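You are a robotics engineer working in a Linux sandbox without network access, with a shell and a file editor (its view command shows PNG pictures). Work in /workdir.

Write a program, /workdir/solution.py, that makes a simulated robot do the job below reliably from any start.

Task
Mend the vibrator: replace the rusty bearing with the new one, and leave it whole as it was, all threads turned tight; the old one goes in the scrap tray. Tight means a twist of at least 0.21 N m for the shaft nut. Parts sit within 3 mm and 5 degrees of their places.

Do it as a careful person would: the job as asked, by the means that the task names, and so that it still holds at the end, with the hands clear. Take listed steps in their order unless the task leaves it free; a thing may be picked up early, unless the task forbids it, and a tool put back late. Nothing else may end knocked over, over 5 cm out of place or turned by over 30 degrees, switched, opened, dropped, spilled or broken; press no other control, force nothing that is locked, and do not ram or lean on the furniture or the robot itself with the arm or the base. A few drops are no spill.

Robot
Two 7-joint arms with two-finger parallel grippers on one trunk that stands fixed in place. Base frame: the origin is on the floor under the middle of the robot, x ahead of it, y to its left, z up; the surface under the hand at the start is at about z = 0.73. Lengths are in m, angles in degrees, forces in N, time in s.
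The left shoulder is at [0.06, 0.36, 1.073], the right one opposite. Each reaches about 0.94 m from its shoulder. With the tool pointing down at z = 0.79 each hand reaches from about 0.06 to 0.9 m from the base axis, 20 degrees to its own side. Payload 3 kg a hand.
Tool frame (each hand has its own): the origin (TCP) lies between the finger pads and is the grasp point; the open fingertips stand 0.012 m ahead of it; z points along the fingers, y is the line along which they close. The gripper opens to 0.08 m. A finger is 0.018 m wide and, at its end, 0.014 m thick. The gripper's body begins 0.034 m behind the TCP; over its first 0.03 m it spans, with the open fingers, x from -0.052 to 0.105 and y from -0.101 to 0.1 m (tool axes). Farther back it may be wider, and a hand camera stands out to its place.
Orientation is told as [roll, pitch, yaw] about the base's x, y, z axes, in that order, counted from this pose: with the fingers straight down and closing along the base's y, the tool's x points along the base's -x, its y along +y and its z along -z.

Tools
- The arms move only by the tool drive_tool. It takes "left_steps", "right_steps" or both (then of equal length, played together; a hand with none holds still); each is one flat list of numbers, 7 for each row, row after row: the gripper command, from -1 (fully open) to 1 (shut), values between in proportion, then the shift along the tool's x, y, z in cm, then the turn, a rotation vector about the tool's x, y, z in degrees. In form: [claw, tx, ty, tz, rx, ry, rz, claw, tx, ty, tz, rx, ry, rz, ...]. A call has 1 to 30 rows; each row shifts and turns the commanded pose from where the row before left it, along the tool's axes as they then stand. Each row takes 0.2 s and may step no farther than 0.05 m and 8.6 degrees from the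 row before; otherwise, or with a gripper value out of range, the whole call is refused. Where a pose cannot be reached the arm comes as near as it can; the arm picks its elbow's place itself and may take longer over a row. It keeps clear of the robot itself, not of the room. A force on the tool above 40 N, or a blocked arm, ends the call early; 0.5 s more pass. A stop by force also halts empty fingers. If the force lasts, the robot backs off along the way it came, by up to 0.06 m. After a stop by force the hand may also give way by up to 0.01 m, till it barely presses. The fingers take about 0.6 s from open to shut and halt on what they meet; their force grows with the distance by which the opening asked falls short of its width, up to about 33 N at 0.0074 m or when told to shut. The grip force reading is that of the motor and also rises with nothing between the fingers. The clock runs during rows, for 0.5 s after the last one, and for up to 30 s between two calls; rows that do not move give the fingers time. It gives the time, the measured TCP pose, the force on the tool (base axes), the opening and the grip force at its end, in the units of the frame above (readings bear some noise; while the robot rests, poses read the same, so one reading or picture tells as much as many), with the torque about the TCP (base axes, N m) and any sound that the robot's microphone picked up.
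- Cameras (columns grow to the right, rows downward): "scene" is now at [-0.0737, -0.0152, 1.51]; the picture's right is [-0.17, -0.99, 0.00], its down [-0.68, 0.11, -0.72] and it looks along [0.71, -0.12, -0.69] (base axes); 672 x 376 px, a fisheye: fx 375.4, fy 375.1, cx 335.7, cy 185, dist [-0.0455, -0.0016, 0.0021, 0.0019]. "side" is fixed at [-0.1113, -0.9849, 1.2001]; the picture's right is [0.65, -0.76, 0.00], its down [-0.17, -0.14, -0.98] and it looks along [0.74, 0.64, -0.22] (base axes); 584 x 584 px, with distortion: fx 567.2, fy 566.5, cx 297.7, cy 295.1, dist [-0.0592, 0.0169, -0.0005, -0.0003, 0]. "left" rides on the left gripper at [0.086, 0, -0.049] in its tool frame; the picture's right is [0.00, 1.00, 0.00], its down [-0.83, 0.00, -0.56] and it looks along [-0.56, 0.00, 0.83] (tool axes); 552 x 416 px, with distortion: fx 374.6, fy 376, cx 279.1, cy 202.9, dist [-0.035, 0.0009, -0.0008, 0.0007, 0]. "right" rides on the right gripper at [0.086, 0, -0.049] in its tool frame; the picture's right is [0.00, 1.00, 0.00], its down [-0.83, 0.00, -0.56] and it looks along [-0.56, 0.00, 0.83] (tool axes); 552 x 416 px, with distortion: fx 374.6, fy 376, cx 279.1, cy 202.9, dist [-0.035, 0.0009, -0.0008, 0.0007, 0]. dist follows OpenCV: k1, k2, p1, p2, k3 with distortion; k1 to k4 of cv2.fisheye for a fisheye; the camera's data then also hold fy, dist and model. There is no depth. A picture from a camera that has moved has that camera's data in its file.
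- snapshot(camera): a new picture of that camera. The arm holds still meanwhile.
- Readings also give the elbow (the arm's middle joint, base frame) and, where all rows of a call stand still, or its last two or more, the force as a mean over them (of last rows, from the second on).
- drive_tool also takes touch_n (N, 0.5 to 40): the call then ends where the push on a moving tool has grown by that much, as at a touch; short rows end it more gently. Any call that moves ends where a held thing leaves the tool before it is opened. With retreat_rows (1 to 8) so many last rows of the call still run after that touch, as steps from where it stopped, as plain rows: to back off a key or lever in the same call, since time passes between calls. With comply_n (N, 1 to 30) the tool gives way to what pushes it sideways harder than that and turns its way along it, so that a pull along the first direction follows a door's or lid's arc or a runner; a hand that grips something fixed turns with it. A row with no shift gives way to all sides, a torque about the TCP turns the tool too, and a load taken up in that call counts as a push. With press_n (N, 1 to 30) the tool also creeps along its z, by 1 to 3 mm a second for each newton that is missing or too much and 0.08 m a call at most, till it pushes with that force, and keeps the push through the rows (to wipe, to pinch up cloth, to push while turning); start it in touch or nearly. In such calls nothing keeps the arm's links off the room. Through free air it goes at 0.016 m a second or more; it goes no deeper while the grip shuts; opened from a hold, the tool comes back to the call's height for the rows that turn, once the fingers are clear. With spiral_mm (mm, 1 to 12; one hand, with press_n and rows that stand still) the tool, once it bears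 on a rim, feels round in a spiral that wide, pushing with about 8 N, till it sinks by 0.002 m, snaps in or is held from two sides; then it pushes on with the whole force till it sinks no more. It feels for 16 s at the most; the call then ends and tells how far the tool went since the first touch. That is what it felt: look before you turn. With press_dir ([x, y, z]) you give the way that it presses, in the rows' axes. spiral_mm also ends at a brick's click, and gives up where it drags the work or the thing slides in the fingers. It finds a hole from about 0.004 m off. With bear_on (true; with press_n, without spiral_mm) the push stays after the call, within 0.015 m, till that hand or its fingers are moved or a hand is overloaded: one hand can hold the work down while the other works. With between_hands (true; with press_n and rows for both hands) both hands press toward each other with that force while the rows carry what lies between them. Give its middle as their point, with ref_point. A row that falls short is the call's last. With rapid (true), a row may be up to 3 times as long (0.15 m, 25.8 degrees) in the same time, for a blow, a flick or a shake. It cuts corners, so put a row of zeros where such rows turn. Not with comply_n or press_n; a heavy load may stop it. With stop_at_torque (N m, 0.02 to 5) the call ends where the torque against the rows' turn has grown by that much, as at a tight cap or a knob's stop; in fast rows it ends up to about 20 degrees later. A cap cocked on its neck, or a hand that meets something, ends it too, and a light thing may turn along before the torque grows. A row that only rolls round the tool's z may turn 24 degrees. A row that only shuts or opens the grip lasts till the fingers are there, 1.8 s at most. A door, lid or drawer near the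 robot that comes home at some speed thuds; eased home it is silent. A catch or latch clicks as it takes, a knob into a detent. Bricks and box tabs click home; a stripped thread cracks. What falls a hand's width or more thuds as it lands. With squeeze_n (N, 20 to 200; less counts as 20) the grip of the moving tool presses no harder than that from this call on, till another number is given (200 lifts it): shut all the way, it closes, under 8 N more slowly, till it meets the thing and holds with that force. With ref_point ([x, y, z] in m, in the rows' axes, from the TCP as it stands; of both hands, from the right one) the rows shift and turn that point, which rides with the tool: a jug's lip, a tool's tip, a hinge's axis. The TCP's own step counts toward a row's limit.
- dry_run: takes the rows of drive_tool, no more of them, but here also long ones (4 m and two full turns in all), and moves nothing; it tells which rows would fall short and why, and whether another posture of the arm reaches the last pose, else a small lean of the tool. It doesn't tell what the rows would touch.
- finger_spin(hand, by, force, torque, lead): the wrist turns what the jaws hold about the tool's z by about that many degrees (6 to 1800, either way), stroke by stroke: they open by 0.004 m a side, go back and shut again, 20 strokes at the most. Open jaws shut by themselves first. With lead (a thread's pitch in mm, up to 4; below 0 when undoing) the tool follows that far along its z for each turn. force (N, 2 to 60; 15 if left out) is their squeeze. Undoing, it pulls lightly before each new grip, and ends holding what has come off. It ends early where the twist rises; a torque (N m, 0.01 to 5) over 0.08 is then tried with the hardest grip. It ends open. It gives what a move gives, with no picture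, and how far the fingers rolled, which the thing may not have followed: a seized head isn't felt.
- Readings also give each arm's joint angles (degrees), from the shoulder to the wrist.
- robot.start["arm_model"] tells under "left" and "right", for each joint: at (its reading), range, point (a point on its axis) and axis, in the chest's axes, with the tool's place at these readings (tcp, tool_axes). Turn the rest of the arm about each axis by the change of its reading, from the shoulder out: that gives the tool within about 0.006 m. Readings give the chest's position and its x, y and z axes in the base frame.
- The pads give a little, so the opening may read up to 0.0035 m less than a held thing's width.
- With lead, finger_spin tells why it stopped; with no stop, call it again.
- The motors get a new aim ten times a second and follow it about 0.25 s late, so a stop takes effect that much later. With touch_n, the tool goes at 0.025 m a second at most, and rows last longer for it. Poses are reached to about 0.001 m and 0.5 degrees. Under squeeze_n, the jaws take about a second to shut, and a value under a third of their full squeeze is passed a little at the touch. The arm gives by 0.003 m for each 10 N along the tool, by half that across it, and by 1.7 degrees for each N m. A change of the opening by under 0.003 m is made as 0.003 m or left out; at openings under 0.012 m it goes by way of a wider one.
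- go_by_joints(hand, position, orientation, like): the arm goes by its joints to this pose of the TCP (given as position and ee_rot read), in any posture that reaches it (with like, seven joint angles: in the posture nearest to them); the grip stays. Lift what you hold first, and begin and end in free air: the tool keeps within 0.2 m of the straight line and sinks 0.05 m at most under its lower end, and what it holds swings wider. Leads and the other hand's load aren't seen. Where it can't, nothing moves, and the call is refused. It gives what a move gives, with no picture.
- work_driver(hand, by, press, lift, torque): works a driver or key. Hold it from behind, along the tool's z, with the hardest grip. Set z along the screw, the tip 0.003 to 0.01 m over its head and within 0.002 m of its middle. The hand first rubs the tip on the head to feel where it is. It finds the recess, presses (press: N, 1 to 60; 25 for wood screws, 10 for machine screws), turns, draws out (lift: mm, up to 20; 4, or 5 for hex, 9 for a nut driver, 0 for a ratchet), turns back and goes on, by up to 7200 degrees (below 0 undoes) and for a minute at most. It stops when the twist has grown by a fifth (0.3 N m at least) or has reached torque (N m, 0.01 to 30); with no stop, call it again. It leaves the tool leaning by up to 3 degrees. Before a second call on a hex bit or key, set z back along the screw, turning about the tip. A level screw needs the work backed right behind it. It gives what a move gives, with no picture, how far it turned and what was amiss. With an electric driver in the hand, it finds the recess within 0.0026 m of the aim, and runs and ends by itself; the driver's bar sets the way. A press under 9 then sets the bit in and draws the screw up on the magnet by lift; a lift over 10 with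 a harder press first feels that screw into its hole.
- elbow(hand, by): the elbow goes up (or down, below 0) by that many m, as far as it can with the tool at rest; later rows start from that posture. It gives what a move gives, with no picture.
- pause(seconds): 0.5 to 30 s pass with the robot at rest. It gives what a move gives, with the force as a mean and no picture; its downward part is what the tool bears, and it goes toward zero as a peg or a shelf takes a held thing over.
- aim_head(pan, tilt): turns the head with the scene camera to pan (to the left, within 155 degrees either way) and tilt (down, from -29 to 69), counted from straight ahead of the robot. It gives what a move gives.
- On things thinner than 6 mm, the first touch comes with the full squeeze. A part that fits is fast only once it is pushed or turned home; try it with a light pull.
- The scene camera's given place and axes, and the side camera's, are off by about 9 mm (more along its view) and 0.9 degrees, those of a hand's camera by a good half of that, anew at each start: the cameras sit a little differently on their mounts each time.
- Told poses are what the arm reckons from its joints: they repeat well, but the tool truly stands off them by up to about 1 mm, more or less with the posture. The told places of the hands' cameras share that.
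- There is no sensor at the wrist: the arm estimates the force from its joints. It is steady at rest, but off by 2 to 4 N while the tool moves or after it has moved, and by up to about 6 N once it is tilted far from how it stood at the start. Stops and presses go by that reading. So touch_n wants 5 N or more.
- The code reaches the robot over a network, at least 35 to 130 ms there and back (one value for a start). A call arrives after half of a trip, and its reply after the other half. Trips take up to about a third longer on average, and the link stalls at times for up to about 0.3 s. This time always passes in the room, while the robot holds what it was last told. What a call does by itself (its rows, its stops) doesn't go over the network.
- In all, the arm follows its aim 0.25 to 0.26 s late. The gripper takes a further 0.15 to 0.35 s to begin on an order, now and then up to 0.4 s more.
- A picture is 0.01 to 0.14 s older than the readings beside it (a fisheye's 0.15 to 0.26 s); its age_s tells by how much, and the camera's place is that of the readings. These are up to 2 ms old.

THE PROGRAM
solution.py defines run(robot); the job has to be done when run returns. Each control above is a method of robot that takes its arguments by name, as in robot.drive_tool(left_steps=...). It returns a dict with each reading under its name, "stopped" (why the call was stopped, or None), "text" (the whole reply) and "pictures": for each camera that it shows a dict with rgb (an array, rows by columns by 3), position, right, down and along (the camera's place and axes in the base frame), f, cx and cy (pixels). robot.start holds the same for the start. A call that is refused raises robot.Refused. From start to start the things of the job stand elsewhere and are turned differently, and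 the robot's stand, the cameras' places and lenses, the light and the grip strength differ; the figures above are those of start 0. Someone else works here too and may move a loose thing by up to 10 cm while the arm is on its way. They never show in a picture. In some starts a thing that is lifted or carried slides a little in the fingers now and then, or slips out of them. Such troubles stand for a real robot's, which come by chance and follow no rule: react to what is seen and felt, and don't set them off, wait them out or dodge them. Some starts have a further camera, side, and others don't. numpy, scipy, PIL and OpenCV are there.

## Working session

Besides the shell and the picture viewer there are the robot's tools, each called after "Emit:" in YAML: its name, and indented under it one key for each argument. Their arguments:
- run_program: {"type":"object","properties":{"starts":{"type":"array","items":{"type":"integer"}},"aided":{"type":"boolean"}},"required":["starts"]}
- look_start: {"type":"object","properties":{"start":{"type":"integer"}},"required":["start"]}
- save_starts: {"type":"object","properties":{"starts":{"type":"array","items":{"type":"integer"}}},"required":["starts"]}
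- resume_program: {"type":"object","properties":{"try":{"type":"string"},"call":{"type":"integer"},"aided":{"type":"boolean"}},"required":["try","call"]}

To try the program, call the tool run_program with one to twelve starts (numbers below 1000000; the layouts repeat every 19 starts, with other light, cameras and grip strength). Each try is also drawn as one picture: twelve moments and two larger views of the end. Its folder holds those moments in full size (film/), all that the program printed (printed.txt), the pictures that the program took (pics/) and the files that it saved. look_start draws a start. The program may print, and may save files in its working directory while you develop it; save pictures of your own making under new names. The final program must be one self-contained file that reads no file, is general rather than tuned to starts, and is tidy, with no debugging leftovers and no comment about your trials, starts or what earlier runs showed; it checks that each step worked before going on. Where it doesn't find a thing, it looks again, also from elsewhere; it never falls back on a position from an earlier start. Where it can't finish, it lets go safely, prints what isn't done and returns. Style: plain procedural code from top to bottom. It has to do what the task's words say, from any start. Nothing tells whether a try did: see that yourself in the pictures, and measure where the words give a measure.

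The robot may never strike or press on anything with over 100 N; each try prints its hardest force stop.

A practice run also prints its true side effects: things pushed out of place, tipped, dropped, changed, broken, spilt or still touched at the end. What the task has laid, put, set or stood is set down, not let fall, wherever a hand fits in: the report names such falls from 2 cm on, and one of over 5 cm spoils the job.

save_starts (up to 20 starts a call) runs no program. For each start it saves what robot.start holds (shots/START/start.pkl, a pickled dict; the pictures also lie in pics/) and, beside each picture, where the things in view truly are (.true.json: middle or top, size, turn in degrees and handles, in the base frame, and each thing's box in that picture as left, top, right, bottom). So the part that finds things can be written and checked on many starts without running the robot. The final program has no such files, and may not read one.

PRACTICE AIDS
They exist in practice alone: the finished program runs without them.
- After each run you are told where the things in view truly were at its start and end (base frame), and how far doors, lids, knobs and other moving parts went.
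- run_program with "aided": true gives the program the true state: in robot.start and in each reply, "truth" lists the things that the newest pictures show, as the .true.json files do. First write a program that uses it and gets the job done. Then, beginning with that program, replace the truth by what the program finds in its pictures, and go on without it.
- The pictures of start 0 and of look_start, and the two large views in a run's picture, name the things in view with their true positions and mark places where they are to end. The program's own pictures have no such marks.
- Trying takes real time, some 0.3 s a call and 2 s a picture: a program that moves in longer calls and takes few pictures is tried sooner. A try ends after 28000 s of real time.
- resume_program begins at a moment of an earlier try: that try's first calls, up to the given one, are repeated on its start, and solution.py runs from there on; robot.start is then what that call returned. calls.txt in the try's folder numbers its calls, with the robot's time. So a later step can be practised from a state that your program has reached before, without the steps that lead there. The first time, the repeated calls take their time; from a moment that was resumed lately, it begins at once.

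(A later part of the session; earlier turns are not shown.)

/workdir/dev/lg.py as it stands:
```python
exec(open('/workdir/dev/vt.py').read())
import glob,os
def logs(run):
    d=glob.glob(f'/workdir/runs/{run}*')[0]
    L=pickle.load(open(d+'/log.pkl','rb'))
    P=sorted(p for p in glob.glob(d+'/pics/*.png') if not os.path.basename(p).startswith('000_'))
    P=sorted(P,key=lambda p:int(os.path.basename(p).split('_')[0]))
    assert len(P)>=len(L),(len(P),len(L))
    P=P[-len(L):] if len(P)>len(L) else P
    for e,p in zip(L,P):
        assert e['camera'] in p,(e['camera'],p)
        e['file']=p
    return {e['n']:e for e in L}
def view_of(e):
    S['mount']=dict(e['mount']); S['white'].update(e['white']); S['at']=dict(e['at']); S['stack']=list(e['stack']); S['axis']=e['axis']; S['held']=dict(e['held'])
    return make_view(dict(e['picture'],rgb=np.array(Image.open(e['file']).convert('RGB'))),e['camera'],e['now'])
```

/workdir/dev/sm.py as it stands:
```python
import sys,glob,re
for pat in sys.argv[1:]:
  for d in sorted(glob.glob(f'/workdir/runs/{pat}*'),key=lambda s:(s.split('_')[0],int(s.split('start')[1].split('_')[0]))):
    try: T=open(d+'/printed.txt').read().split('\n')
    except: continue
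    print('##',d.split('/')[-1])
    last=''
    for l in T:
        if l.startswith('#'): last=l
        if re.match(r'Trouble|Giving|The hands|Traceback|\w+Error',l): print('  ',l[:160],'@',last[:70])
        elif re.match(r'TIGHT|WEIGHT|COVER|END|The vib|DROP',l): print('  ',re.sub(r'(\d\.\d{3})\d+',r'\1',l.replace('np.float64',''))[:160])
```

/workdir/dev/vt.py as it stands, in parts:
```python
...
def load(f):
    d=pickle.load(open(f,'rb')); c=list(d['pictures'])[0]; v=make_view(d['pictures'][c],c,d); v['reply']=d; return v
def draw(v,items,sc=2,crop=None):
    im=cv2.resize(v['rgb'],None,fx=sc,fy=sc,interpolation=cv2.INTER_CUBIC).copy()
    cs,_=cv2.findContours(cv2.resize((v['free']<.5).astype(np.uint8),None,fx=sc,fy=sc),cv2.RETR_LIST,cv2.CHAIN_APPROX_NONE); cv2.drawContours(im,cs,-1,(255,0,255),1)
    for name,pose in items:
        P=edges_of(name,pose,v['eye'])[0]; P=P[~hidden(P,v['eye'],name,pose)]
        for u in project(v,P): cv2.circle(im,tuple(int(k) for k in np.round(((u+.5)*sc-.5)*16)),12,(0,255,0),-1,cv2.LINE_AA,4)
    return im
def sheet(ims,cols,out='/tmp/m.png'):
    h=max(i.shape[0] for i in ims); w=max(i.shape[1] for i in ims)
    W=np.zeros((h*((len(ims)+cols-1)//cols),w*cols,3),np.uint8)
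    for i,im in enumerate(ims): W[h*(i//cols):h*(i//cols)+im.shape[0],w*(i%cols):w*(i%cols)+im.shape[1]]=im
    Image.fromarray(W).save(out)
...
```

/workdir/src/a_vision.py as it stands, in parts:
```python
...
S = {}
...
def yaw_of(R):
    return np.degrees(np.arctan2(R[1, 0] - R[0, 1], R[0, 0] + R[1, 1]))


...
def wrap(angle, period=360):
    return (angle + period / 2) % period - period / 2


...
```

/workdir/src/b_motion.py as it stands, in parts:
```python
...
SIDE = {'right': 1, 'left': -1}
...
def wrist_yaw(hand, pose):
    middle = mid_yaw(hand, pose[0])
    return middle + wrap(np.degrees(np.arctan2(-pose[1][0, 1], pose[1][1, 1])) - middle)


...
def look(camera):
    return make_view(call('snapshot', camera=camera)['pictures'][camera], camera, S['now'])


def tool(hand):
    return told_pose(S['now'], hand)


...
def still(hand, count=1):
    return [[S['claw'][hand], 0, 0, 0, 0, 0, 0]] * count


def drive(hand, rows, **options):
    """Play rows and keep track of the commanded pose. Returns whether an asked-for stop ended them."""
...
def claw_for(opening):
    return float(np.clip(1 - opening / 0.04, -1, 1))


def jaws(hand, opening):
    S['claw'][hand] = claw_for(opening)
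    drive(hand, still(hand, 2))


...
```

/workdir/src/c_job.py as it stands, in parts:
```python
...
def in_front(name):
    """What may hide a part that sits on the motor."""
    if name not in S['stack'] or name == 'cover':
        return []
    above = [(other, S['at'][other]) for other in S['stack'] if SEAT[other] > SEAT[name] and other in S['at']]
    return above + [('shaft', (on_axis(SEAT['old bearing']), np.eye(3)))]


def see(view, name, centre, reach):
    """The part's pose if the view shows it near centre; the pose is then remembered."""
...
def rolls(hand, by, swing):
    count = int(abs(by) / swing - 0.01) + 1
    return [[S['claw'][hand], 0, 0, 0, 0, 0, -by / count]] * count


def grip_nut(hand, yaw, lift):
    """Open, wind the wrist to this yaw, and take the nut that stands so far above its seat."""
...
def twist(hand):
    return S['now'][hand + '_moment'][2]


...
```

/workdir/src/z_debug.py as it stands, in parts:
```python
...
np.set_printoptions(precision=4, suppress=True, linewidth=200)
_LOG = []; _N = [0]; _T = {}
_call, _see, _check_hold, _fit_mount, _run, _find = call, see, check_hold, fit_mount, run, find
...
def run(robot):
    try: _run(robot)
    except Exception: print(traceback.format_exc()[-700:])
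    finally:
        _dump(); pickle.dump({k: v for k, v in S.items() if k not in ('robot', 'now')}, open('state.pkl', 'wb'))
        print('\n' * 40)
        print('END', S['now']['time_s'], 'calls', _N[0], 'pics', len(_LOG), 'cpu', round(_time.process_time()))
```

Emit:
run_program:
  starts: [3,0]
  aided: true

```text
start 3: the program ran to its end; ended at 866 s after 415 calls; force stops 0; side effects: none; picture: runs/019_start3/film.png
truly, at the start (base frame, m): new bearing middle [0.567, 0.204, 0.74], turned -171.0 degrees; weight cover middle [0.68, -0.05, 0.867], turned -90.0 degrees; scrap tray top [0.725, 0.236, 0.734], turned -51.0 degrees
truly, at the end (base frame, m): new bearing middle [0.681, -0.05, 0.827], turned -90.0 degrees; weight cover middle [0.68, -0.05, 0.867], turned -91.0 degrees; rusty bearing middle [0.718, 0.239, 0.744], turned -96.0 degrees; scrap tray top [0.725, 0.236, 0.734], turned -51.0 degrees

#400 [832] follow<move<settle<pick_up r n=2  p [0.4984, -0.3988, 0.8685] e [-0.1, 0.2, -0.5] F [-0.1, 1.0, 0.2] Mz -0.11 o 0.0495 g 0.0 
#401 [833] follow<move<settle<pick_up r n=2  p [0.5001, -0.3996, 0.8676] e [-0.1, 0.2, -0.5] F [-1.5, 1.6, -0.2] Mz -0.11 o 0.0495 g 0.1 
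#402 [834] follow<move<settle<pick_up r n=2  p [0.5004, -0.4007, 0.8663] e [-0.1, 0.2, -0.5] F [1.0, 2.0, 0.8] Mz -0.13 o 0.0495 g 0.0 
#403 [837] follow<move<feel<<genexpr> r n=9 {'touch_n': 8} p [0.5004, -0.4003, 0.8362] e [-0.1, 0.2, -0.5] F [0.6, 0.2, 1.6] Mz -0.02 o 0.0495 g 0.1 
#404 [838] jaws<close_on<pick_up<put_on r n=2  p [0.5003, -0.4001, 0.8363] e [-0.1, 0.2, -0.5] F [-0.4, 1.2, 1.6] Mz 0.02 o 0.025 g 45.2 
#405 [843] follow<travel<thread_on<put_on r n=23  p [0.6823, -0.0511, 1.0056] e [-0.1, 0.3, -0.6] F [-2.0, 1.0, -2.1] Mz -0.11 o 0.025 g 45.1 
#406 [843] look<check_hold<check_hold<thread_on PIC right
        T weight cover [0.683, -0.051, 0.956] -90.0 0
      held cover [682.7, -51.1, 899.2] yaw 0.6 tilt 0.1 change [0.2, 0.1, -0.1] yaw 0.7 tilt 0.0
#407 [845] follow<move<settle<thread_on r n=2  p [0.6823, -0.051, 1.0008] e [-0.1, 0.3, -1.1] F [0.7, 1.6, -1.6] Mz -0.02 o 0.025 g 45.2 
#408 [846] follow<move<settle<thread_on r n=2  p [0.6798, -0.0499, 1.002] e [-0.1, 0.3, -1.1] F [-0.8, 0.5, -3.1] Mz -0.12 o 0.025 g 44.6 
#409 [847] follow<move<settle<thread_on r n=2  p [0.679, -0.05, 1.0023] e [-0.1, 0.3, -1.1] F [0.5, 2.4, -2.9] Mz -0.13 o 0.025 g 45.0 
#410 [854] follow<move<feel<thread_on r n=30 {'touch_n': 7} p [0.679, -0.0498, 0.9177] e [-0.1, 0.3, -1.1] F [1.3, 1.1, -1.4] Mz -0.04 o 0.025 g 44.7 TOUCH row 30
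#411 [857] follow<move<feel<put_on r n=12 {'touch_n': 36} p [0.6792, -0.0498, 0.9166] e [0.0, -0.2, -1.1] F [-5.1, -0.7, 23.3] Mz -0.1 o 0.025 g 45.0  heard: snap
COVER ['snap'] 0.00023318893761614667
#412 [859] jaws<let_go<put_on<persist r n=2  p [0.6792, -0.0498, 0.9166] e [0.0, -0.2, -1.1] F [0.6, 1.8, 1.9] Mz -0.14 o 0.0499 g 0.0 
#413 [860] follow<move<put_on<persist r n=3  p [0.679, -0.0501, 0.9462] e [0.0, 0.3, -1.1] F [-0.2, 0.4, -1.7] Mz -0.12 o 0.0499 g 0.1 
#414 [860] look<put_on<persist<run PIC right
        T weight cover [0.68, -0.05, 0.867] -91.0 0
      find cover  [680.0, -49.7, 810.0] yaw 0.0 tilt 0.0 q 0.81 []
The vibrator is mended.
#415 [866] follow<travel<park<run r n=23  p [0.4165, -0.5583, 1.1144] e [0.1, -0.2, -29.4] F [-0.4, 1.7, -0.5] Mz -0.2 o 0.0499 g 0.1 









































END 865.8 calls 415 pics 67 cpu 24

start 0: the program ran to its end; ended at 679 s after 302 calls; force stops 0; side effects: none; picture: runs/019_start0/film.png
truly, at the start (base frame, m): new bearing middle [0.436, -0.072, 0.74], turned -19.0 degrees; weight cover middle [0.73, -0.15, 0.867], turned -90.0 degrees; scrap tray top [0.778, 0.143, 0.734], turned -102.0 degrees
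truly, at the end (base frame, m): new bearing middle [0.436, -0.072, 0.74], turned -19.0 degrees; spacer collar middle [0.46, 0.039, 0.736], turned -90.0 degrees; half-moon weight middle [0.548, -0.021, 0.736], turned -90.0 degrees; half-moon weight middle [0.53, -0.28, 0.736], turned -90.0 degrees; shaft nut middle [0.44, -0.22, 0.738], turned -171.0 degrees; weight cover middle [0.541, -0.501, 0.786], turned -90.0 degrees; rusty bearing middle [0.382, -0.32, 0.74], turned -147.0 degrees; scrap tray top [0.778, 0.143, 0.734], turned -102.0 degrees
2602696), 0]
#291 [644] follow<travel<pick_up<scrap l n=24  p [0.506, -0.0954, 0.8685] e [0.7, -0.2, -67.5] F [-1.4, 0.3, 0.1] Mz 0.15 o 0.0637 g 0.0  left hand out of reach, approached as far as the arm can: row 13 (row 13: joint 1 at its end (1 is at the shoulder); short by 0.028 m and 4.0 degrees)
Trouble with the old bearing: the left arm fell short.
== make_safe []
#292 [647] follow<move<feel<make_safe l n=14 {'touch_n': 20} p [0.5061, -0.0949, 0.9278] e [0.7, -0.1, -67.5] F [-4.2, 0.5, 1.3] Mz -0.09 o 0.0637 g 0.1 
== locate ['old bearing']
#293 [653] follow<travel<park<use l n=26  p [0.42, 0.5606, 1.1115] e [0.0, 0.0, 28.9] F [-1.0, 1.1, 1.6] Mz -0.04 o 0.0637 g 0.0 
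#294 [653] look<head_view<locate<persist PIC scene
#295 [657] follow<travel<spot_part<locate r n=17  p [0.4505, -0.2635, 0.997] e [0.1, 0.3, 77.1] F [-0.5, -0.4, -1.5] Mz 0.04 o 0.0644 g 0.1 
#296 [657] look<spot_part<locate<persist PIC right
      find old bearing FALLEN [382.6, -319.3, 728.0] yaw 32.8 tilt 1.1 q 0.56 [0.5, 0.31, 0.25, 0.23, 0.23]
== scrap ['old bearing']
== take_off ['old bearing']
#297 [662] follow<travel<park<use r n=17  p [0.4209, -0.561, 1.1118] e [-0.2, 0.2, -28.8] F [0.1, -0.9, -0.6] Mz 0.12 o 0.0644 g 0.0 
#298 [667] follow<travel<spot_part<scrap l n=19  p [0.6675, 0.1775, 1.0074] e [-0.2, 0.2, -16.7] F [-3.0, 0.1, 0.7] Mz 0.11 o 0.0637 g 0.1 
#299 [667] look<spot_part<scrap<persist PIC left
      find tray  [777.7, 143.4, 730.0] yaw 78.2 tilt 0.0 q 0.62 [0.32, 0.32, 0.29]
== pick_up ['old bearing', 'left', np.float64(252.81366699284408), 0]
#300 [670] follow<travel<pick_up<scrap l n=24  p [0.5119, -0.0931, 0.8663] e [-0.4, -0.2, -66.0] F [-2.1, 1.5, 1.7] Mz 0.16 o 0.0637 g 0.1  left hand out of reach, approached as far as the arm can: row 13 (row 13: joint 1 at its end (1 is at the shoulder); short by 0.029 m and 5.0 degrees)
Trouble with the old bearing: the left arm fell short.
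Giving up: the old bearing gives too much trouble. Not done: scrap the old bearing, put on the new bearing, put on the spacer, put on the lower weight, put on the upper weight, put on the nut, put on the cover
== make_safe []
#301 [674] follow<move<feel<make_safe l n=13 {'touch_n': 20} p [0.5123, -0.0931, 0.9264] e [-0.5, -0.2, -66.0] F [-2.4, 1.4, 2.1] Mz -0.09 o 0.0637 g 0.0 
#302 [679] follow<travel<park<run l n=25  p [0.4211, 0.5598, 1.1148] e [0.0, -0.3, 28.7] F [-1.4, -0.5, 2.0] Mz -0.12 o 0.0637 g 0.1 









































END 679.3 calls 302 pics 67 cpu 30
```

```bash
cd /workdir; python - <<'EOF'
import pickle
d=pickle.load(open('shots/0/start.pkl','rb'))
for h in ('left','right'):
    m=d['arm_model'][h]
    print(h, {k:v for k,v in m.items() if k!='joints'})
    for j in m.get('joints',[]): print('  ',j)
EOF
cat dev/kin.py; python dev/sm.py 019; grep -n "out of reach" runs/01[459]*/printed.txt | cut -c1-60,150-400 | head -20
```

```text
left {'at': [18.33, -12.65, 6.56, 114.64, 1.47, 77.96, 24.44], 'range': [[-164.0, 164.0], [-99.0, 99.0], [-164.0, 164.0], [6.0, 174.0], [-164.0, 164.0], [-33.0, 179.0], [-209.0, 119.0]], 'point': [[0.06, 0.36, 0.0], [0.06, 0.36, 0.0], [-0.0057, 0.3818, 0.3083], [0.0673, 0.3477, 0.3263], [0.424, 0.1833, 0.3266], [0.424, 0.1833, 0.3266], [0.5041, 0.1469, 0.2196]], 'axis': [[0.0, 0.0, -1.0], [0.3146, 0.9492, 0.0], [0.2078, -0.0689, -0.9757], [0.4183, 0.908, 0.025], [-0.8904, 0.4044, 0.2091], [0.4135, 0.9105, -0.0001], [0.0005, -0.0001, 1.0]], 'slides': [False, False, False, False, False, False, False], 'tcp': [0.504, 0.147, 0.1196], 'tool_axes': [[-1.0, -0.0003, 0.0005], [-0.0003, 1.0, 0.0001], [-0.0005, 0.0001, -1.0]]}
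right {'at': [4.97, -8.53, 5.45, 110.66, 0.86, 77.84, 10.13], 'range': [[-164.0, 164.0], [-99.0, 99.0], [-164.0, 164.0], [6.0, 174.0], [-164.0, 164.0], [-33.0, 179.0], [-209.0, 119.0]], 'point': [[0.06, -0.36, 0.0], [0.06, -0.36, 0.0], [0.0133, -0.3641, 0.3125], [0.0935, -0.3492, 0.3247], [0.4799, -0.2786, 0.3244], [0.4799, -0.2786, 0.3244], [0.5665, -0.263, 0.2174]], 'axis': [[0.0, 0.0, 1.0], [-0.0867, 0.9962, 0.0], [-0.1478, -0.0129, 0.9889], [-0.1798, 0.9836, -0.0141], [0.9622, 0.1729, -0.2107], [-0.1767, 0.9843, 0.0006], [-0.0001, 0.0006, -1.0]], 'slides': [False, False, False, False, False, False, False], 'tcp': [0.5665, -0.2629, 0.1174], 'tool_axes': [[-1.0, -0.0008, 0.0001], [-0.0008, 1.0, 0.0006], [-0.0001, 0.0006, -1.0]]}
import numpy as np,pickle
from scipy.spatial.transform import Rotation as Rot
from scipy.optimize import least_squares
st=pickle.load(open('/workdir/shots/0/start.pkl','rb')); AM=st['arm_model']; CH=np.array([0,0,1.073])
R0=np.diag([-1.,1,-1])
def rot(yaw=0,pitch=0): return Rot.from_euler('xyz',[0,pitch,yaw],degrees=True).as_matrix()@R0
def fk(h,q):
    m=AM[h]; R=np.eye(3); t=np.zeros(3); pts=[]
    for i in range(7):
        p=np.array(m['point'][i]); pts.append(R@p+t+CH); Ri=Rot.from_rotvec(np.array(m['axis'][i])*np.radians(q[i]-m['at'][i])).as_matrix()
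        t=t+R@(p-Ri@p); R=R@Ri
    return R@np.array(m['tcp'])+t+CH,R@np.array(m['tool_axes']).T,pts
def ik(h,p,R,q0):
    m=AM[h]; lo,hi=np.array(m['range']).T; lo=lo+3; hi=hi-3; lo[3]=28
    def f(q):
        a,b,_=fk(h,q); return np.r_[(a-p)*1000,Rot.from_matrix(R.T@b).as_rotvec()*300,(q-q0)*0.002,q[2]*0.02]
    s=least_squares(f,np.clip(q0,lo+.1,hi-.1),bounds=(lo,hi)); return s.x,np.linalg.norm(s.fun[:6])
if __name__=='__main__':
  for h,ms in (('right',[(0.78,-0.1),(0.73,0),(0.68,-0.2)]),('left',[(0.73,0),(0.68,0.1),(0.78,0.1)])):
    for m in ms:
      for yaw in ([90,110,125,135,160,180,200,215,225,235,250] if h=='right' else [-90,-125,-135,-180,-215,-225,-235,-250]):
        out=''
        for z in (0.84,0.93):
            q0=np.array(AM[h]['at']); q0[6]+=(-yaw if h=='right' else yaw)
            q,e=ik(h,np.array([*m,z]),rot(yaw,40),q0); out+=f' {np.round(q).astype(int)} {e:.1f} |'
        print(h,m,yaw,out)
## 019_start0
   Trouble with the old bearing: the tray is no longer where it was. @ #167 [329] look<scrap<persist<run PIC left
   Trouble with the old bearing: the tray is no longer where it was. @ #193 [395] look<scrap<persist<run PIC left
   Trouble with the old bearing: the tray is no longer where it was. @ #217 [456] look<scrap<persist<run PIC left
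   Trouble with the old bearing: the tray is no longer where it was. @ #243 [523] look<scrap<persist<run PIC left
   Trouble with the old bearing: the tray is no longer where it was. @ #267 [583] look<scrap<persist<run PIC left
   Trouble with the old bearing: the left arm fell short. @ #275 [606] follow<travel<park<use l n=4  p [0.4083, 0.5598, 1.1137] e 
   Trouble with the old bearing: the left arm fell short. @ #291 [644] follow<travel<pick_up<scrap l n=24  p [0.506, -0.0954, 0.86
   Trouble with the old bearing: the left arm fell short. @ #300 [670] follow<travel<pick_up<scrap l n=24  p [0.5119, -0.0931, 0.8
   Giving up: the old bearing gives too much trouble. Not done: scrap the old bearing, put on the new bearing, put on the spacer, put on the lower weight, put on t @ #300 [670] follow<travel<pick_up<scrap l n=24  p [0.5119, -0.0931, 0.8
   END 679.3 calls 302 pics 67 cpu 30
## 019_start3
   Trouble with the old bearing: the tray is no longer where it was. @ #165 [333] look<scrap<persist<run PIC left
   Trouble with the old bearing: the tray is no longer where it was. @ #185 [383] look<scrap<persist<run PIC left
   Trouble with the old bearing: the tray is no longer where it was. @ #204 [433] look<scrap<persist<run PIC left
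   TIGHT 9 -0.1 0.46 -0.12
   WEIGHT 175.265 -179.262 [(-179.846)]
   COVER ['snap'] 0.000
   The vibrator is mended.
   END 865.8 calls 415 pics 67 cpu 24
runs/019_start0/printed.txt:418:#291 [644] follow<travel<pic0.15 o 0.0637 g 0.0  left hand out of reach, approached as far as the arm can: row 13 (row 13: joint 1 at its end (1 is at the shoulder); short by 0.028 m and 4.0 degrees)
runs/019_start0/printed.txt:435:#300 [670] follow<travel<picz 0.16 o 0.0637 g 0.1  left hand out of reach, approached as far as the arm can: row 13 (row 13: joint 1 at its end (1 is at the shoulder); short by 0.029 m and 5.0 degrees)
```

```bash
cd /workdir; python - <<'EOF'
exec(open('/workdir/dev/lg.py').read())
for run in ('019_start0','019_start3'):
  L=logs(run)
  for n,e in L.items():
    c=e['camera']
    if c=='scene': continue
    if run=='019_start0' and n<140: continue
    if run=='019_start3' and c=='left': continue
    print(n,c[0],e['who'][1][:9],np.round(e['now'][c+'_position'],2),np.round(e['now'][c+'_joint angles']).astype(int).tolist())
EOF
sed -n '/^#27[2-5] /p' runs/019_start0/printed.txt | cut -c1-420
```

```text
144 r set_down [0.56 0.1  0.81] [36, 53, 22, 81, -60, 77, -43]
147 l use [0.45 0.23 0.93] [18, -9, 2, 153, 0, 36, 0]
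149 l use [0.52 0.2  0.82] [18, 17, 1, 140, -1, 23, 21]
151 l use [0.53 0.21 0.82] [-3, 19, 19, 138, -15, 24, -71]
153 l use [0.54 0.2  0.83] [-18, 23, 34, 135, -27, 29, -151]
155 l use [0.49 0.16 0.82] [30, 18, 3, 140, -82, 41, -32]
157 l use [0.47 0.15 0.93] [30, -1, 6, 146, -64, 46, -51]
159 l spot_part [0.66 0.17 1.01] [18, 18, -1, 104, 1, 58, 0]
161 l pick_up [0.56 0.1  0.81] [22, 27, 6, 124, -6, 29, -39]
167 l scrap [0.77 0.15 0.79] [16, 56, 1, 74, -1, 49, -30]
173 l set_down [ 0.38 -0.32  0.81] [62, 56, 4, 71, -5, 53, 20]
178 r spot_part [ 0.45 -0.26  1.  ] [9, -19, 5, 151, 3, 49, -65]
180 r spot_part [ 0.37 -0.1   1.  ] [8, -23, 31, 150, 15, 50, 50]
183 l spot_part [0.67 0.18 1.01] [33, 19, -18, 104, 6, 58, -4]
185 l pick_up [ 0.38 -0.32  0.81] [59, 57, 8, 70, -8, 54, -42]
193 l scrap [0.77 0.14 0.79] [26, 56, -12, 74, 13, 50, -6]
200 l set_down [ 0.38 -0.32  0.81] [71, 56, -10, 72, 9, 54, 44]
205 r spot_part [ 0.45 -0.26  1.  ] [10, -19, 4, 151, 2, 49, -64]
208 l spot_part [0.66 0.18 1.01] [52, 21, -38, 105, 15, 59, -9]
210 l pick_up [ 0.38 -0.32  0.81] [70, 55, -8, 74, 8, 52, -48]
217 l scrap [0.77 0.15 0.79] [31, 58, -21, 75, 22, 51, -41]
223 l set_down [ 0.38 -0.32  0.81] [76, 57, -17, 70, 17, 55, 11]
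228 r spot_part [ 0.45 -0.26  1.  ] [11, -19, 3, 151, 1, 49, -64]
230 r spot_part [ 0.37 -0.11  1.  ] [10, -22, 29, 151, 14, 50, 52]
233 l spot_part [0.66 0.18 1.01] [59, 24, -48, 104, 20, 60, -13]
235 l pick_up [ 0.38 -0.32  0.81] [74, 57, -14, 71, 14, 54, -49]
243 l scrap [0.77 0.15 0.79] [34, 59, -25, 74, 27, 53, -58]
249 l set_down [ 0.38 -0.32  0.81] [79, 57, -20, 72, 21, 54, -6]
254 r spot_part [ 0.45 -0.26  1.  ] [11, -19, 2, 150, 1, 49, -64]
257 l spot_part [0.66 0.18 1.01] [61, 24, -49, 105, 21, 60, -13]
259 l pick_up [ 0.38 -0.32  0.81] [76, 56, -16, 73, 15, 53, -51]
267 l scrap [0.77 0.14 0.79] [39, 60, -30, 74, 33, 53, -30]
273 l set_down [ 0.38 -0.32  0.81] [83, 60, -28, 70, 28, 57, 21]
277 r find_on_s [ 0.71 -0.15  0.97] [6, 30, 13, 92, -8, 59, 4]
279 r spot_part [ 0.62 -0.18  1.  ] [3, 11, 15, 116, -4, 53, 2]
281 r spot_part [ 0.68 -0.26  1.  ] [-6, 19, 18, 105, -7, 57, -54]
283 r spot_part [ 0.63 -0.09  1.  ] [20, 18, 7, 105, -2, 57, 59]
287 r spot_part [ 0.45 -0.26  1.  ] [22, -20, -8, 151, -4, 48, -60]
290 l spot_part [0.66 0.18 1.01] [138, -38, -109, 104, -40, 67, 25]
296 r spot_part [ 0.45 -0.26  1.  ] [21, -19, -7, 151, -4, 49, -60]
299 l spot_part [0.67 0.18 1.01] [135, -74, -84, 98, -73, 93, 38]
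7 r use [ 0.42 -0.23  0.93] [15, -14, 6, 158, 2, 36, -2]
9 r use [ 0.49 -0.2   0.82] [14, 14, 6, 145, -4, 20, 23]
11 r use [ 0.5  -0.21  0.82] [-6, 17, 22, 143, -17, 22, -69]
13 r use [ 0.52 -0.2   0.83] [-23, 21, 39, 139, -30, 27, -150]
15 r use [ 0.46 -0.16  0.81] [23, 17, 12, 144, -84, 44, -29]
17 r use [ 0.44 -0.15  0.93] [23, -5, 16, 150, -63, 46, -50]
19 r spot_part [ 0.67 -0.06  1.06] [18, 24, 10, 89, -4, 68, 2]
24 r lift_off [ 0.68 -0.05  0.92] [24, 35, 4, 92, -2, 54, 28]
32 r set_down [ 0.5 -0.4  0.9] [0, 0, -6, 148, 0, 31, -5]
34 r note_weig [ 0.68 -0.05  0.94] [23, 32, 5, 92, -3, 56, 28]
40 r lift_off [ 0.68 -0.05  0.89] [23, 37, 4, 92, -4, 51, 28]
85 r set_down [ 0.44 -0.18  0.81] [-23, 19, 41, 149, -40, 20, -156]
91 r lift_off [ 0.67 -0.05  0.87] [6, 40, 25, 95, -20, 50, -51]
98 r set_down [ 0.37 -0.08  0.8 ] [13, 15, 24, 152, -24, 16, -30]
104 r lift_off [ 0.67 -0.05  0.86] [8, 40, 23, 95, -20, 48, -52]
114 r set_down [0.43 0.02 0.8 ] [19, 27, 24, 130, -24, 27, -28]
117 r lift_off [ 0.68 -0.05  0.85] [25, 44, 13, 90, -60, 64, -54]
124 r set_down [0.32 0.02 0.81] [41, 30, 26, 126, -53, 68, -19]
129 r lift_off [ 0.68 -0.05  0.84] [26, 46, 12, 89, -60, 63, -54]
139 r set_down [0.38 0.12 0.81] [47, 42, 23, 100, -52, 77, -28]
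173 r spot_part [0.31 0.02 1.  ] [33, -11, 24, 141, 6, 49, -4]
193 r spot_part [0.31 0.02 1.  ] [32, -11, 24, 141, 6, 49, -4]
212 r spot_part [0.31 0.02 1.  ] [32, -11, 25, 141, 5, 48, -4]
231 r pick_up [0.56 0.2  0.81] [34, 58, 21, 72, -22, 54, -34]
241 r set_down [0.5  0.12 0.81] [15, 46, 36, 102, -37, 44, -106]
243 r pick_up [0.5  0.12 0.81] [41, 50, 21, 87, -57, 77, -39]
248 r check_hol [ 0.68 -0.05  0.92] [23, 38, 16, 91, -58, 68, -59]
254 r put_on [ 0.68 -0.05  0.92] [24, 38, 15, 91, -58, 68, -59]
256 r pick_up [0.32 0.02 0.81] [41, 29, 26, 126, -52, 67, -20]
263 r check_hol [ 0.68 -0.05  0.92] [25, 38, 14, 90, -57, 67, -59]
270 r put_on [ 0.68 -0.05  0.92] [25, 38, 14, 91, -56, 67, -59]
272 r pick_up [0.43 0.02 0.8 ] [21, 27, 22, 131, -23, 26, -28]
279 r check_hol [ 0.67 -0.05  0.91] [8, 35, 23, 95, -17, 53, -56]
286 r put_on [ 0.67 -0.05  0.92] [7, 35, 23, 95, -16, 53, -56]
288 r pick_up [ 0.37 -0.08  0.8 ] [12, 15, 25, 152, -22, 16, -32]
295 r check_hol [ 0.67 -0.05  0.91] [5, 36, 26, 94, -18, 54, -54]
301 r put_on [ 0.67 -0.05  0.92] [5, 36, 26, 94, -18, 54, -54]
303 r pick_up [ 0.44 -0.18  0.81] [11, 14, 12, 151, -10, 16, 32]
309 r check_hol [ 0.68 -0.05  0.92] [18, 36, 11, 91, -7, 55, 31]
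397 r put_on [ 0.68 -0.05  0.92] [-5, 42, 40, 91, -30, 58, -149]
399 r pick_up [ 0.5 -0.4  0.9] [-14, 0, 9, 148, 0, 32, -4]
406 r check_hol [ 0.68 -0.05  1.01] [14, 30, 16, 87, -8, 64, 32]
414 r put_on [ 0.68 -0.05  0.95] [13, 34, 16, 91, -10, 58, 34]
#272 [598] follow<move<lower_onto<set_down l n=3  p [0.3814, -0.3191, 0.8104] e [0.7, -0.3, -31.5] F [-2.8, -0.6, -0.7] Mz -0.12 o 0.0637 g 0.0 
#273 [598] look<set_down<make_safe<persist PIC left
#274 [605] follow<travel<park<use l n=30  p [0.4071, 0.5015, 1.0457] e [-0.2, -0.3, 25.6] F [-3.5, -0.4, 0.4] Mz -0.1 o 0.0637 g 0.0 
#275 [606] follow<travel<park<use l n=4  p [0.4083, 0.5598, 1.1137] e [-0.2, -0.5, 29.4] F [-2.8, -0.9, -0.8] Mz 0.05 o 0.0637 g 0.0 
```

```bash
cd /workdir; python - <<'EOF'
exec(open('/workdir/dev/lg.py').read())
L=logs('019_start0'); ims=[]
for n,e in L.items():
    if e['camera']=='scene': print(n,e['now']['left_joint angles'],e['now']['right_joint angles'])
for n in (167,193):
    e=L[n]; v=view_of(e); print([(f[0],[round(q,2) for _,q in f[3]]) for f in e['finds']]); ims.append(draw(v,[('tray',S['at']['tray'])],1))
L=logs('019_start3')
for n in (397,):
    e=L[n]; v=view_of(e); ims.append(draw(v,[(f[0],f[3][0][0]) for f in e['finds']],1))
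sheet(ims,3)
EOF
grep -n "half-moon\|weight " runs/019_start3/printed.txt | grep -v "^.*==" | cut -c1-150 | head -40; sed -n '/^#37[0-9] /,/^TIGHT/p' runs/019_start3/printed.txt | cut -c1-220 | tail -28
```

```text
5 [-9.2, -27.1, -17.7, 138.6, -8.4, 67.4, 7.1] [-14.8, -26.0, -12.7, 138.2, -5.9, 67.7, 4.7]
176 [7.8, -30.9, -32.2, 138.2, -16.9, 69.4, 14.5] [-25.9, -25.1, -2.9, 138.2, -1.2, 67.1, 0.7]
203 [20.7, -37.9, -42.5, 138.4, -25.8, 72.9, 22.3] [-25.0, -25.1, -3.7, 138.2, -1.8, 67.1, 1.1]
226 [27.0, -41.8, -47.0, 137.9, -30.2, 75.2, 26.2] [-23.5, -25.1, -4.9, 138.1, -2.6, 67.2, 1.7]
252 [29.2, -43.9, -48.5, 138.0, -32.1, 76.2, 27.3] [-22.9, -25.0, -5.5, 138.0, -2.8, 67.4, 2.0]
285 [33.5, -48.2, -50.8, 137.8, -36.0, 79.3, 30.9] [-11.6, -26.2, -15.6, 138.2, -7.6, 67.5, 6.0]
294 [60.7, -77.7, -57.6, 132.5, -58.2, 103.9, 49.7] [-12.6, -26.2, -14.6, 138.4, -7.3, 67.4, 5.8]
[('tray', [0.27, 0.23, 0.19, 0.18])]
[('tray', [0.42, 0.38, 0.22, 0.15])]
7:        T weight cover [0.68, -0.05, 0.867] -90.0 0
42:        T weight cover [0.501, -0.4, 0.786] -90.0 0
47:        T half-moon weight [0.668, -0.05, 0.855] -90.0 0
48:        T half-moon weight [0.668, -0.05, 0.867] -90.0 0
51:      find upper weight  [680.2, -49.6, 861.0] yaw -179.8 tilt 0.0 q 0.75 []
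115:      find upper weight  [679.9, -49.4, 861.0] yaw -179.5 tilt 0.0 q 0.57 []
124:        T half-moon weight [0.369, -0.082, 0.736] -90.0 0
125:      find upper weight  [380.4, -81.1, 730.0] yaw -179.7 tilt 0.0 q 0.72 [0.25, 0.18, 0.12]
133:      find lower weight  [679.8, -48.8, 849.0] yaw -179.3 tilt 0.0 q 0.72 []
145:        T half-moon weight [0.428, 0.018, 0.736] -90.0 0
146:      find lower weight  [439.6, 18.6, 730.0] yaw -179.7 tilt 0.0 q 0.76 [0.28, 0.15, 0.12]
395:      find lower weight  [439.5, 18.8, 730.0] yaw -179.8 tilt 0.0 q 0.76 [0.26, 0.15, 0.13]
403:        T half-moon weight [0.669, -0.049, 0.907] -87.0 0
404:      held lower weight [680.3, -47.4, 901.3] yaw -176.9 tilt 0.5 change [0.1, -0.2, 0.1] yaw 0.6 tilt 0.5
412:        T half-moon weight [0.669, -0.05, 0.855] -88.0 0
413:      find lower weight  [680.4, -49.5, 849.0] yaw -178.4 tilt 0.0 q 0.77 [0.14, 0.11]
419:      find upper weight  [380.6, -81.3, 730.0] yaw -179.9 tilt 0.0 q 0.72 [0.26, 0.18, 0.14]
427:        T half-moon weight [0.668, -0.049, 0.905] -87.0 0
428:      held upper weight [679.0, -47.8, 899.2] yaw -176.9 tilt 0.6 change [0.5, -0.6, -0.1] yaw 0.8 tilt 0.5
435:        T half-moon weight [0.668, -0.05, 0.867] -88.0 0
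436:      find upper weight  [680.0, -49.1, 861.0] yaw -178.1 tilt 0.0 q 0.69 [0.26, 0.11]
541:        T half-moon weight [0.669, -0.049, 0.855] -95.0 0
542:        T half-moon weight [0.668, -0.049, 0.867] -95.0 0
545:      find upper weight  [680.0, -49.5, 861.0] yaw 175.3 tilt 0.0 q 0.58 []
560:        T weight cover [0.683, -0.051, 0.956] -90.0 0
571:        T weight cover [0.68, -0.05, 0.867] -91.0 0
#370 [780] tighten<put_on<persist<run r n=4  p [0.6798, -0.0497, 0.8899] e [0.0, -0.1, 161.7] F [3.3, 3.2, -2.1] Mz 0.49 o 0.0273 g 45.2 
#371 [782] tighten<put_on<persist<run r n=4  p [0.6796, -0.0496, 0.8898] e [0.0, -0.1, 158.8] F [0.6, -0.4, 0.4] Mz 0.59 o 0.0277 g 45.0 
#372 [783] tighten<put_on<persist<run r n=4  p [0.6797, -0.0496, 0.8898] e [0.0, -0.1, 155.7] F [-0.2, 0.0, 0.7] Mz 0.56 o 0.0281 g 45.2 
#373 [785] tighten<put_on<persist<run r n=4  p [0.6797, -0.0496, 0.8898] e [0.0, -0.1, 152.6] F [2.8, 2.8, 0.9] Mz 0.31 o 0.0285 g 44.3 
#374 [786] tighten<put_on<persist<run r n=4  p [0.6795, -0.0495, 0.8898] e [0.0, -0.2, 149.7] F [-0.5, -1.6, 3.1] Mz 0.28 o 0.0285 g 44.7 
#375 [788] tighten<put_on<persist<run r n=4  p [0.6795, -0.0494, 0.8898] e [0.1, -0.2, 146.7] F [0.1, -1.0, 2.3] Mz 0.33 o 0.0289 g 45.5 
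#376 [789] tighten<put_on<persist<run r n=4  p [0.6796, -0.0494, 0.8897] e [0.1, -0.2, 143.4] F [1.5, 0.0, 0.9] Mz 0.22 o 0.0289 g 45.1 
#377 [791] tighten<put_on<persist<run r n=28 {'stop_at_torque': 0.3} p [0.6801, -0.0499, 0.8897] e [0.1, 0.1, 113.3] F [1.5, -0.5, 0.3] Mz 0.24 o 0.0273 g 45.0 stopped in row 6 (right hand): the torque grew by the amount
#378 [793] tighten<put_on<persist<run r n=4  p [0.68, -0.0496, 0.8897] e [0.1, 0.1, 110.9] F [0.2, -1.8, 1.5] Mz 0.62 o 0.0273 g 44.9 
#379 [794] tighten<put_on<persist<run r n=4  p [0.68, -0.0495, 0.8896] e [0.1, 0.1, 108.0] F [1.5, 1.1, 0.5] Mz 0.36 o 0.0277 g 45.3 
#380 [796] tighten<put_on<persist<run r n=4  p [0.6801, -0.0497, 0.8896] e [0.1, 0.1, 104.7] F [1.2, 3.0, 1.3] Mz 0.38 o 0.0281 g 44.4 
#381 [797] tighten<put_on<persist<run r n=4  p [0.6801, -0.0497, 0.8896] e [0.1, 0.1, 101.8] F [-0.3, 0.1, 0.8] Mz 0.37 o 0.0285 g 45.0 
#382 [798] tighten<put_on<persist<run r n=4  p [0.68, -0.0492, 0.8896] e [0.1, 0.1, 98.8] F [1.1, 4.9, 1.3] Mz 0.01 o 0.0289 g 45.1 
#383 [801] tighten<put_on<persist<run r n=22 {'stop_at_torque': 0.3} p [0.6801, -0.0497, 0.8895] e [0.0, -0.2, 64.6] F [1.0, 0.7, 1.1] Mz 0.03 o 0.0273 g 45.4 stopped in row 6 (right hand): the torque grew by the amount 
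#384 [802] tighten<put_on<persist<run r n=4  p [0.6802, -0.0496, 0.8895] e [0.0, -0.2, 62.6] F [2.6, 1.3, -0.4] Mz 0.44 o 0.0273 g 45.1 
#385 [804] tighten<put_on<persist<run r n=4  p [0.6802, -0.0494, 0.8897] e [-0.1, -0.1, 59.5] F [0.7, 0.2, 0.5] Mz 0.3 o 0.0277 g 44.9 
#386 [805] tighten<put_on<persist<run r n=4  p [0.6802, -0.0493, 0.8897] e [0.0, -0.1, 56.3] F [0.9, 1.3, 0.7] Mz 0.27 o 0.0281 g 45.0 
#387 [810] tighten<put_on<persist<run r n=17 {'stop_at_torque': 0.3} p [0.6799, -0.0496, 0.8897] e [0.1, -0.1, -59.4] F [1.1, 0.7, -1.7] Mz -0.09 o 0.0289 g 45.3 
#388 [814] grip_nut<tighten<put_on<persist r n=14  p [0.6794, -0.0496, 0.8898] e [-0.1, 0.3, -149.4] F [0.8, 2.1, -0.2] Mz -0.09 o 0.0398 g 0.0 
#389 [815] jaws<grip_nut<tighten<put_on r n=2  p [0.6797, -0.0499, 0.8896] e [0.0, 0.2, -149.5] F [2.4, 1.8, -0.2] Mz -0.19 o 0.0285 g 45.8 
#390 [816] tighten<put_on<persist<run r n=3  p [0.6797, -0.0499, 0.8896] e [0.0, 0.2, -155.6] F [1.2, 0.2, -0.6] Mz -0.1 o 0.0277 g 45.1 
#391 [817] tighten<put_on<persist<run r n=30 {'stop_at_torque': 0.3} p [0.6803, -0.0499, 0.8899] e [-0.1, 0.3, -161.1] F [-0.7, 0.1, 1.1] Mz 0.2 o 0.0273 g 45.1 stopped in row 3 (right hand): the torque grew by the amoun
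#392 [819] tighten<put_on<persist<run r n=4  p [0.6804, -0.0499, 0.8899] e [0.0, 0.3, -163.2] F [0.5, 1.1, 0.0] Mz 0.38 o 0.0273 g 45.2 
#393 [820] tighten<put_on<persist<run r n=4  p [0.6803, -0.0499, 0.8899] e [-0.1, 0.3, -166.3] F [0.0, -0.2, 2.4] Mz 0.46 o 0.0277 g 44.8 
#394 [822] jaws<tighten<put_on<persist r n=2  p [0.6803, -0.0499, 0.8899] e [-0.1, 0.3, -167.3] F [0.7, -0.7, 1.1] Mz -0.12 o 0.0398 g 0.1 
TIGHT 9 -0.1 0.46 -0.12
```

View /tmp/m.png

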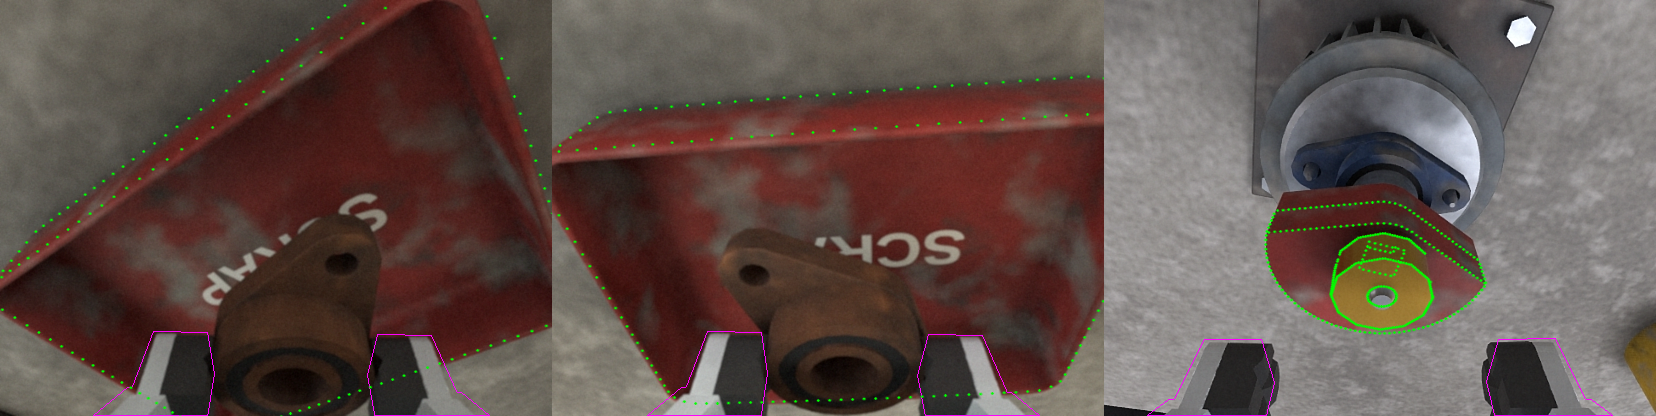

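```bash
cd /workdir; sed -n '/^#35[0-9] /,/^#371/p' runs/019_start3/printed.txt | cut -c1-200 | sed 's/<put_on<persist<run//;s/stopped in row \([0-9]*\).*/STOP \1/'; sed -n '/^#309 /,/^#316/p' runs/019_start3/printed.txt | cut -c1-200; grep -n "" runs/019_start3/calls.txt | sed -n '365,372p' | cut -c1-200
```

```text
#350 [734] follow<move<settle<grip_nut r n=2  p [0.6788, -0.05, 0.8904] e [0.2, 0.0, -149.3] F [1.5, -0.1, 0.2] Mz -0.09 o 0.0402 g 0.1 
#351 [735] jaws<grip_nut<tighten<put_on r n=2  p [0.679, -0.0503, 0.8904] e [0.3, 0.0, -149.3] F [1.3, -1.3, -0.1] Mz -0.1 o 0.0273 g 45.4 
#352 [736] tighten r n=3  p [0.6789, -0.0502, 0.8903] e [0.3, 0.0, -155.2] F [0.3, -1.7, -1.0] Mz -0.05 o 0.0273 g 45.2 
#353 [743] tighten r n=30 {'stop_at_torque': 0.3} p [0.6809, -0.0504, 0.8895] e [0.3, 0.0, -35.5] F [5.6, 4.0, -0.3] Mz -0.11 o 0.0273 g 45.4 
#354 [744] tighten r n=5 {'stop_at_torque': 0.3} p [0.6806, -0.0507, 0.8894] e [0.2, 0.0, -59.7] F [6.7, 2.2, -0.3] Mz 0.06 o 0.0273 g 45.0 
#355 [749] grip_nut<tighten<put_on<persist r n=14  p [0.6787, -0.0499, 0.8907] e [0.2, 0.1, -149.0] F [0.5, -0.4, 0.5] Mz -0.06 o 0.0402 g 0.1 
#356 [750] follow<move<settle<grip_nut r n=2  p [0.6787, -0.0498, 0.8897] e [0.2, 0.1, -149.2] F [0.3, 0.7, 0.9] Mz -0.04 o 0.0402 g 0.0 
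#357 [751] follow<move<settle<grip_nut r n=2  p [0.6794, -0.0496, 0.8896] e [0.2, 0.1, -149.2] F [-0.4, 0.9, 0.1] Mz -0.13 o 0.0402 g 0.0 
#358 [752] jaws<grip_nut<tighten<put_on r n=2  p [0.6796, -0.0498, 0.8897] e [0.2, 0.1, -149.2] F [-0.1, 0.4, -0.6] Mz -0.16 o 0.0273 g 44.9 
#359 [754] tighten r n=3  p [0.6796, -0.0498, 0.8896] e [0.1, 0.1, -154.9] F [1.3, 2.1, 0.5] Mz -0.14 o 0.0273 g 45.1 
#360 [763] tighten r n=30 {'stop_at_torque': 0.3} p [0.6804, -0.0498, 0.8887] e [0.1, 0.1, -35.3] F [4.2, 0.4, 0.5] Mz -0.04 o 0.0273 g 45.3 
#361 [765] tighten r n=5 {'stop_at_torque': 0.3} p [0.6803, -0.0499, 0.8886] e [0.1, 0.1, -59.3] F [8.7, 2.8, 0.7] Mz 0.06 o 0.0273 g 44.7 
#362 [769] grip_nut<tighten<put_on<persist r n=14  p [0.6797, -0.0497, 0.8899] e [0.2, -0.1, -149.0] F [1.0, -0.3, 0.6] Mz -0.1 o 0.0402 g 0.0 
#363 [770] jaws<grip_nut<tighten<put_on r n=2  p [0.6799, -0.0499, 0.89] e [0.2, -0.1, -149.1] F [0.9, -3.0, 0.9] Mz -0.22 o 0.0273 g 45.2 
#364 [772] tighten r n=3  p [0.6799, -0.0499, 0.89] e [0.2, -0.1, -154.8] F [0.2, -1.1, 1.6] Mz 0.13 o 0.0273 g 44.6 
#365 [773] tighten r n=30 {'stop_at_torque': 0.3} p [0.6798, -0.0498, 0.8899] e [0.1, -0.2, 175.0] F [-1.2, 2.9, 0.9] Mz -0.5 o 0.0273 g 44.7 STOP 5
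#366 [775] tighten r n=4  p [0.6798, -0.0498, 0.8899] e [0.0, -0.2, 173.4] F [0.4, 1.9, 0.6] Mz 0.31 o 0.0273 g 45.5 
#367 [776] tighten r n=4  p [0.6798, -0.0498, 0.8899] e [0.0, -0.1, 170.7] F [-0.6, 2.0, 1.8] Mz 0.37 o 0.0273 g 45.0 
#368 [778] tighten r n=4  p [0.6798, -0.0498, 0.8899] e [0.0, -0.1, 167.6] F [1.3, 2.9, -0.4] Mz 0.54 o 0.0273 g 44.7 
#369 [779] tighten r n=4  p [0.6798, -0.0497, 0.8899] e [0.0, -0.1, 164.7] F [1.6, 1.4, 0.6] Mz 0.56 o 0.0273 g 44.9 
#370 [780] tighten r n=4  p [0.6798, -0.0497, 0.8899] e [0.0, -0.1, 161.7] F [3.3, 3.2, -2.1] Mz 0.49 o 0.0273 g 45.2 
#371 [782] tighten r n=4  p [0.6796, -0.0496, 0.8898] e [0.0, -0.1, 158.8] F [0.6, -0.4, 0.4] Mz 0.59 o 0.0277 g 45.0 
#309 [640] look<check_hold<check_hold<thread_on PIC right
        T shaft nut [0.679, -0.049, 0.908] -89.0 0
      held nut [678.9, -49.0, 900.1] yaw 0.7 tilt 0.1 change [-0.6, -0.6, -0.0] yaw 0.5 tilt 0.3
#310 [641] follow<move<settle<thread_on r n=2  p [0.6802, -0.0487, 0.9113] e [-0.2, 0.7, 0.2] F [1.4, 1.4, 2.1] Mz -0.05 o 0.0293 g 44.5 
#311 [642] follow<move<settle<thread_on r n=2  p [0.68, -0.0488, 0.912] e [-0.2, 0.7, 0.2] F [1.9, 2.6, 1.5] Mz -0.07 o 0.0293 g 45.2 
#312 [644] follow<move<settle<thread_on r n=2  p [0.6812, -0.0499, 0.912] e [-0.2, 0.7, 0.2] F [0.4, 2.5, 0.4] Mz -0.07 o 0.0293 g 44.8 
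#313 [646] follow<move<feel<thread_on r n=9 {'touch_n': 7} p [0.6805, -0.0497, 0.8968] e [-0.2, 0.7, 0.2] F [2.8, 1.3, 0.6] Mz -0.06 o 0.0293 g 44.8 TOUCH row 9 
#314 [647] jaws<let_go<put_on<persist r n=2  p [0.6805, -0.0497, 0.8968] e [-0.2, 0.7, 0.2] F [0.5, -0.8, 0.7] Mz -0.1 o 0.0523 g 0.0 
#315 [651] grip_nut<tighten<put_on<persist r n=12  p [0.6802, -0.0494, 0.8966] e [-0.1, -0.4, -149.2] F [1.8, 2.5, 1.6] Mz -0.09 o 0.0402 g 0.0 
#316 [652] follow<move<settle<grip_nut r n=2  p [0.679, -0.0493, 0.8953] e [0.1, -0.1, -149.2] F [1.3, 0.2, 0.7] Mz -0.13 o 0.0402 g 0.0 
365:365 773.3 s drive_tool
366:366 774.8 s drive_tool
367:367 776.2 s drive_tool
368:368 777.6 s drive_tool
369:369 779.1 s drive_tool
370:370 780.5 s drive_tool
371:371 781.9 s drive_tool
372:372 783.4 s drive_tool
```

```bash
cd /workdir; python - <<'EOF'
s=open('src/z_debug.py').read()
s=s.replace("_LOG = [];","_print = print; _OUT = open('trace.txt', 'w')\ndef print(*a, **k): _print(*a, file=_OUT, flush=True)\n_LOG = [];")
s=s.replace("        print('\\n' * 40)\n","")
s=s.replace("'cpu', round(_time.process_time()))","'cpu', round(_time.process_time()))\ndef _resume(robot, run):\n    S.update(pickle.load(open(f'/workdir/runs/{run}/state.pkl', 'rb'))); S['robot'] = robot; S['now'] = dict(robot.start); S['aim'] = {h: tool(h) for h in SIDE}\n    S['claw'] = {h: 1 if S['now'][h + '_gripper_force'] > 10 else claw_for(S['now'][h + '_opening']) for h in SIDE}")
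open('src/z_debug.py','w').write(s)
s=open('dev/sm.py').read().replace('printed.txt','trace.txt'); open('dev/sm.py','w').write(s)
EOF
cat > dev/x.sh <<'EOF'
cd /workdir/src; cat a_vision.py b_motion.py c_job.py z_debug.py $1 > ../solution.py; python -c "import ast;ast.parse(open('/workdir/solution.py').read())"
EOF
cat > /tmp/x1.py <<'EOF'
def _run(robot):
    _resume(robot,'019_start3'); h='right'
    S['stack'].remove('cover')
    def wy():
        v=look(h); r=_find(v,'upper weight',S['home']['upper weight'][0],0.003,in_front('upper weight'))[0]
        T=[t['yaw'] for t in S['now']['truth'] if 'weight' in t['name'] or 'nut' in t['name']]
        return round(float(wrap(yaw_of(r[0][1])-180)),1),round(r[1],2),T
    print('X start',wrist_yaw(h,S['aim'][h]),twist(h),wy())
    grip_nut(h,wrist_yaw(h,S['aim'][h])+60,0.0)
    a0=wrist_yaw(h,S['aim'][h])
    for i in range(40):
        drive(h,rolls(h,-4,4)+still(h,3))
        print('X',round(wrist_yaw(h,S['aim'][h])-a0),twist(h),S['now'][h+'_opening'],S['now'][h+'_wrist_force'],wy())
        if i>15 and S['now'][h+'_opening']>0.0283: break
    jaws(h,0.04); print('X open',twist(h),wy())
    grip_nut(h,yaw_of(see(look(h),'nut',S['home']['nut'][0],0.004)[1]),0.0)
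    a0=wrist_yaw(h,S['aim'][h])
    for i in range(16):
        drive(h,rolls(h,4,4)+still(h,3))
        print('X',round(wrist_yaw(h,S['aim'][h])-a0),twist(h),S['now'][h+'_opening'],S['now'][h+'_wrist_force'],wy())
EOF
sh dev/x.sh /tmp/x1.py
```

```text
(no output)
```

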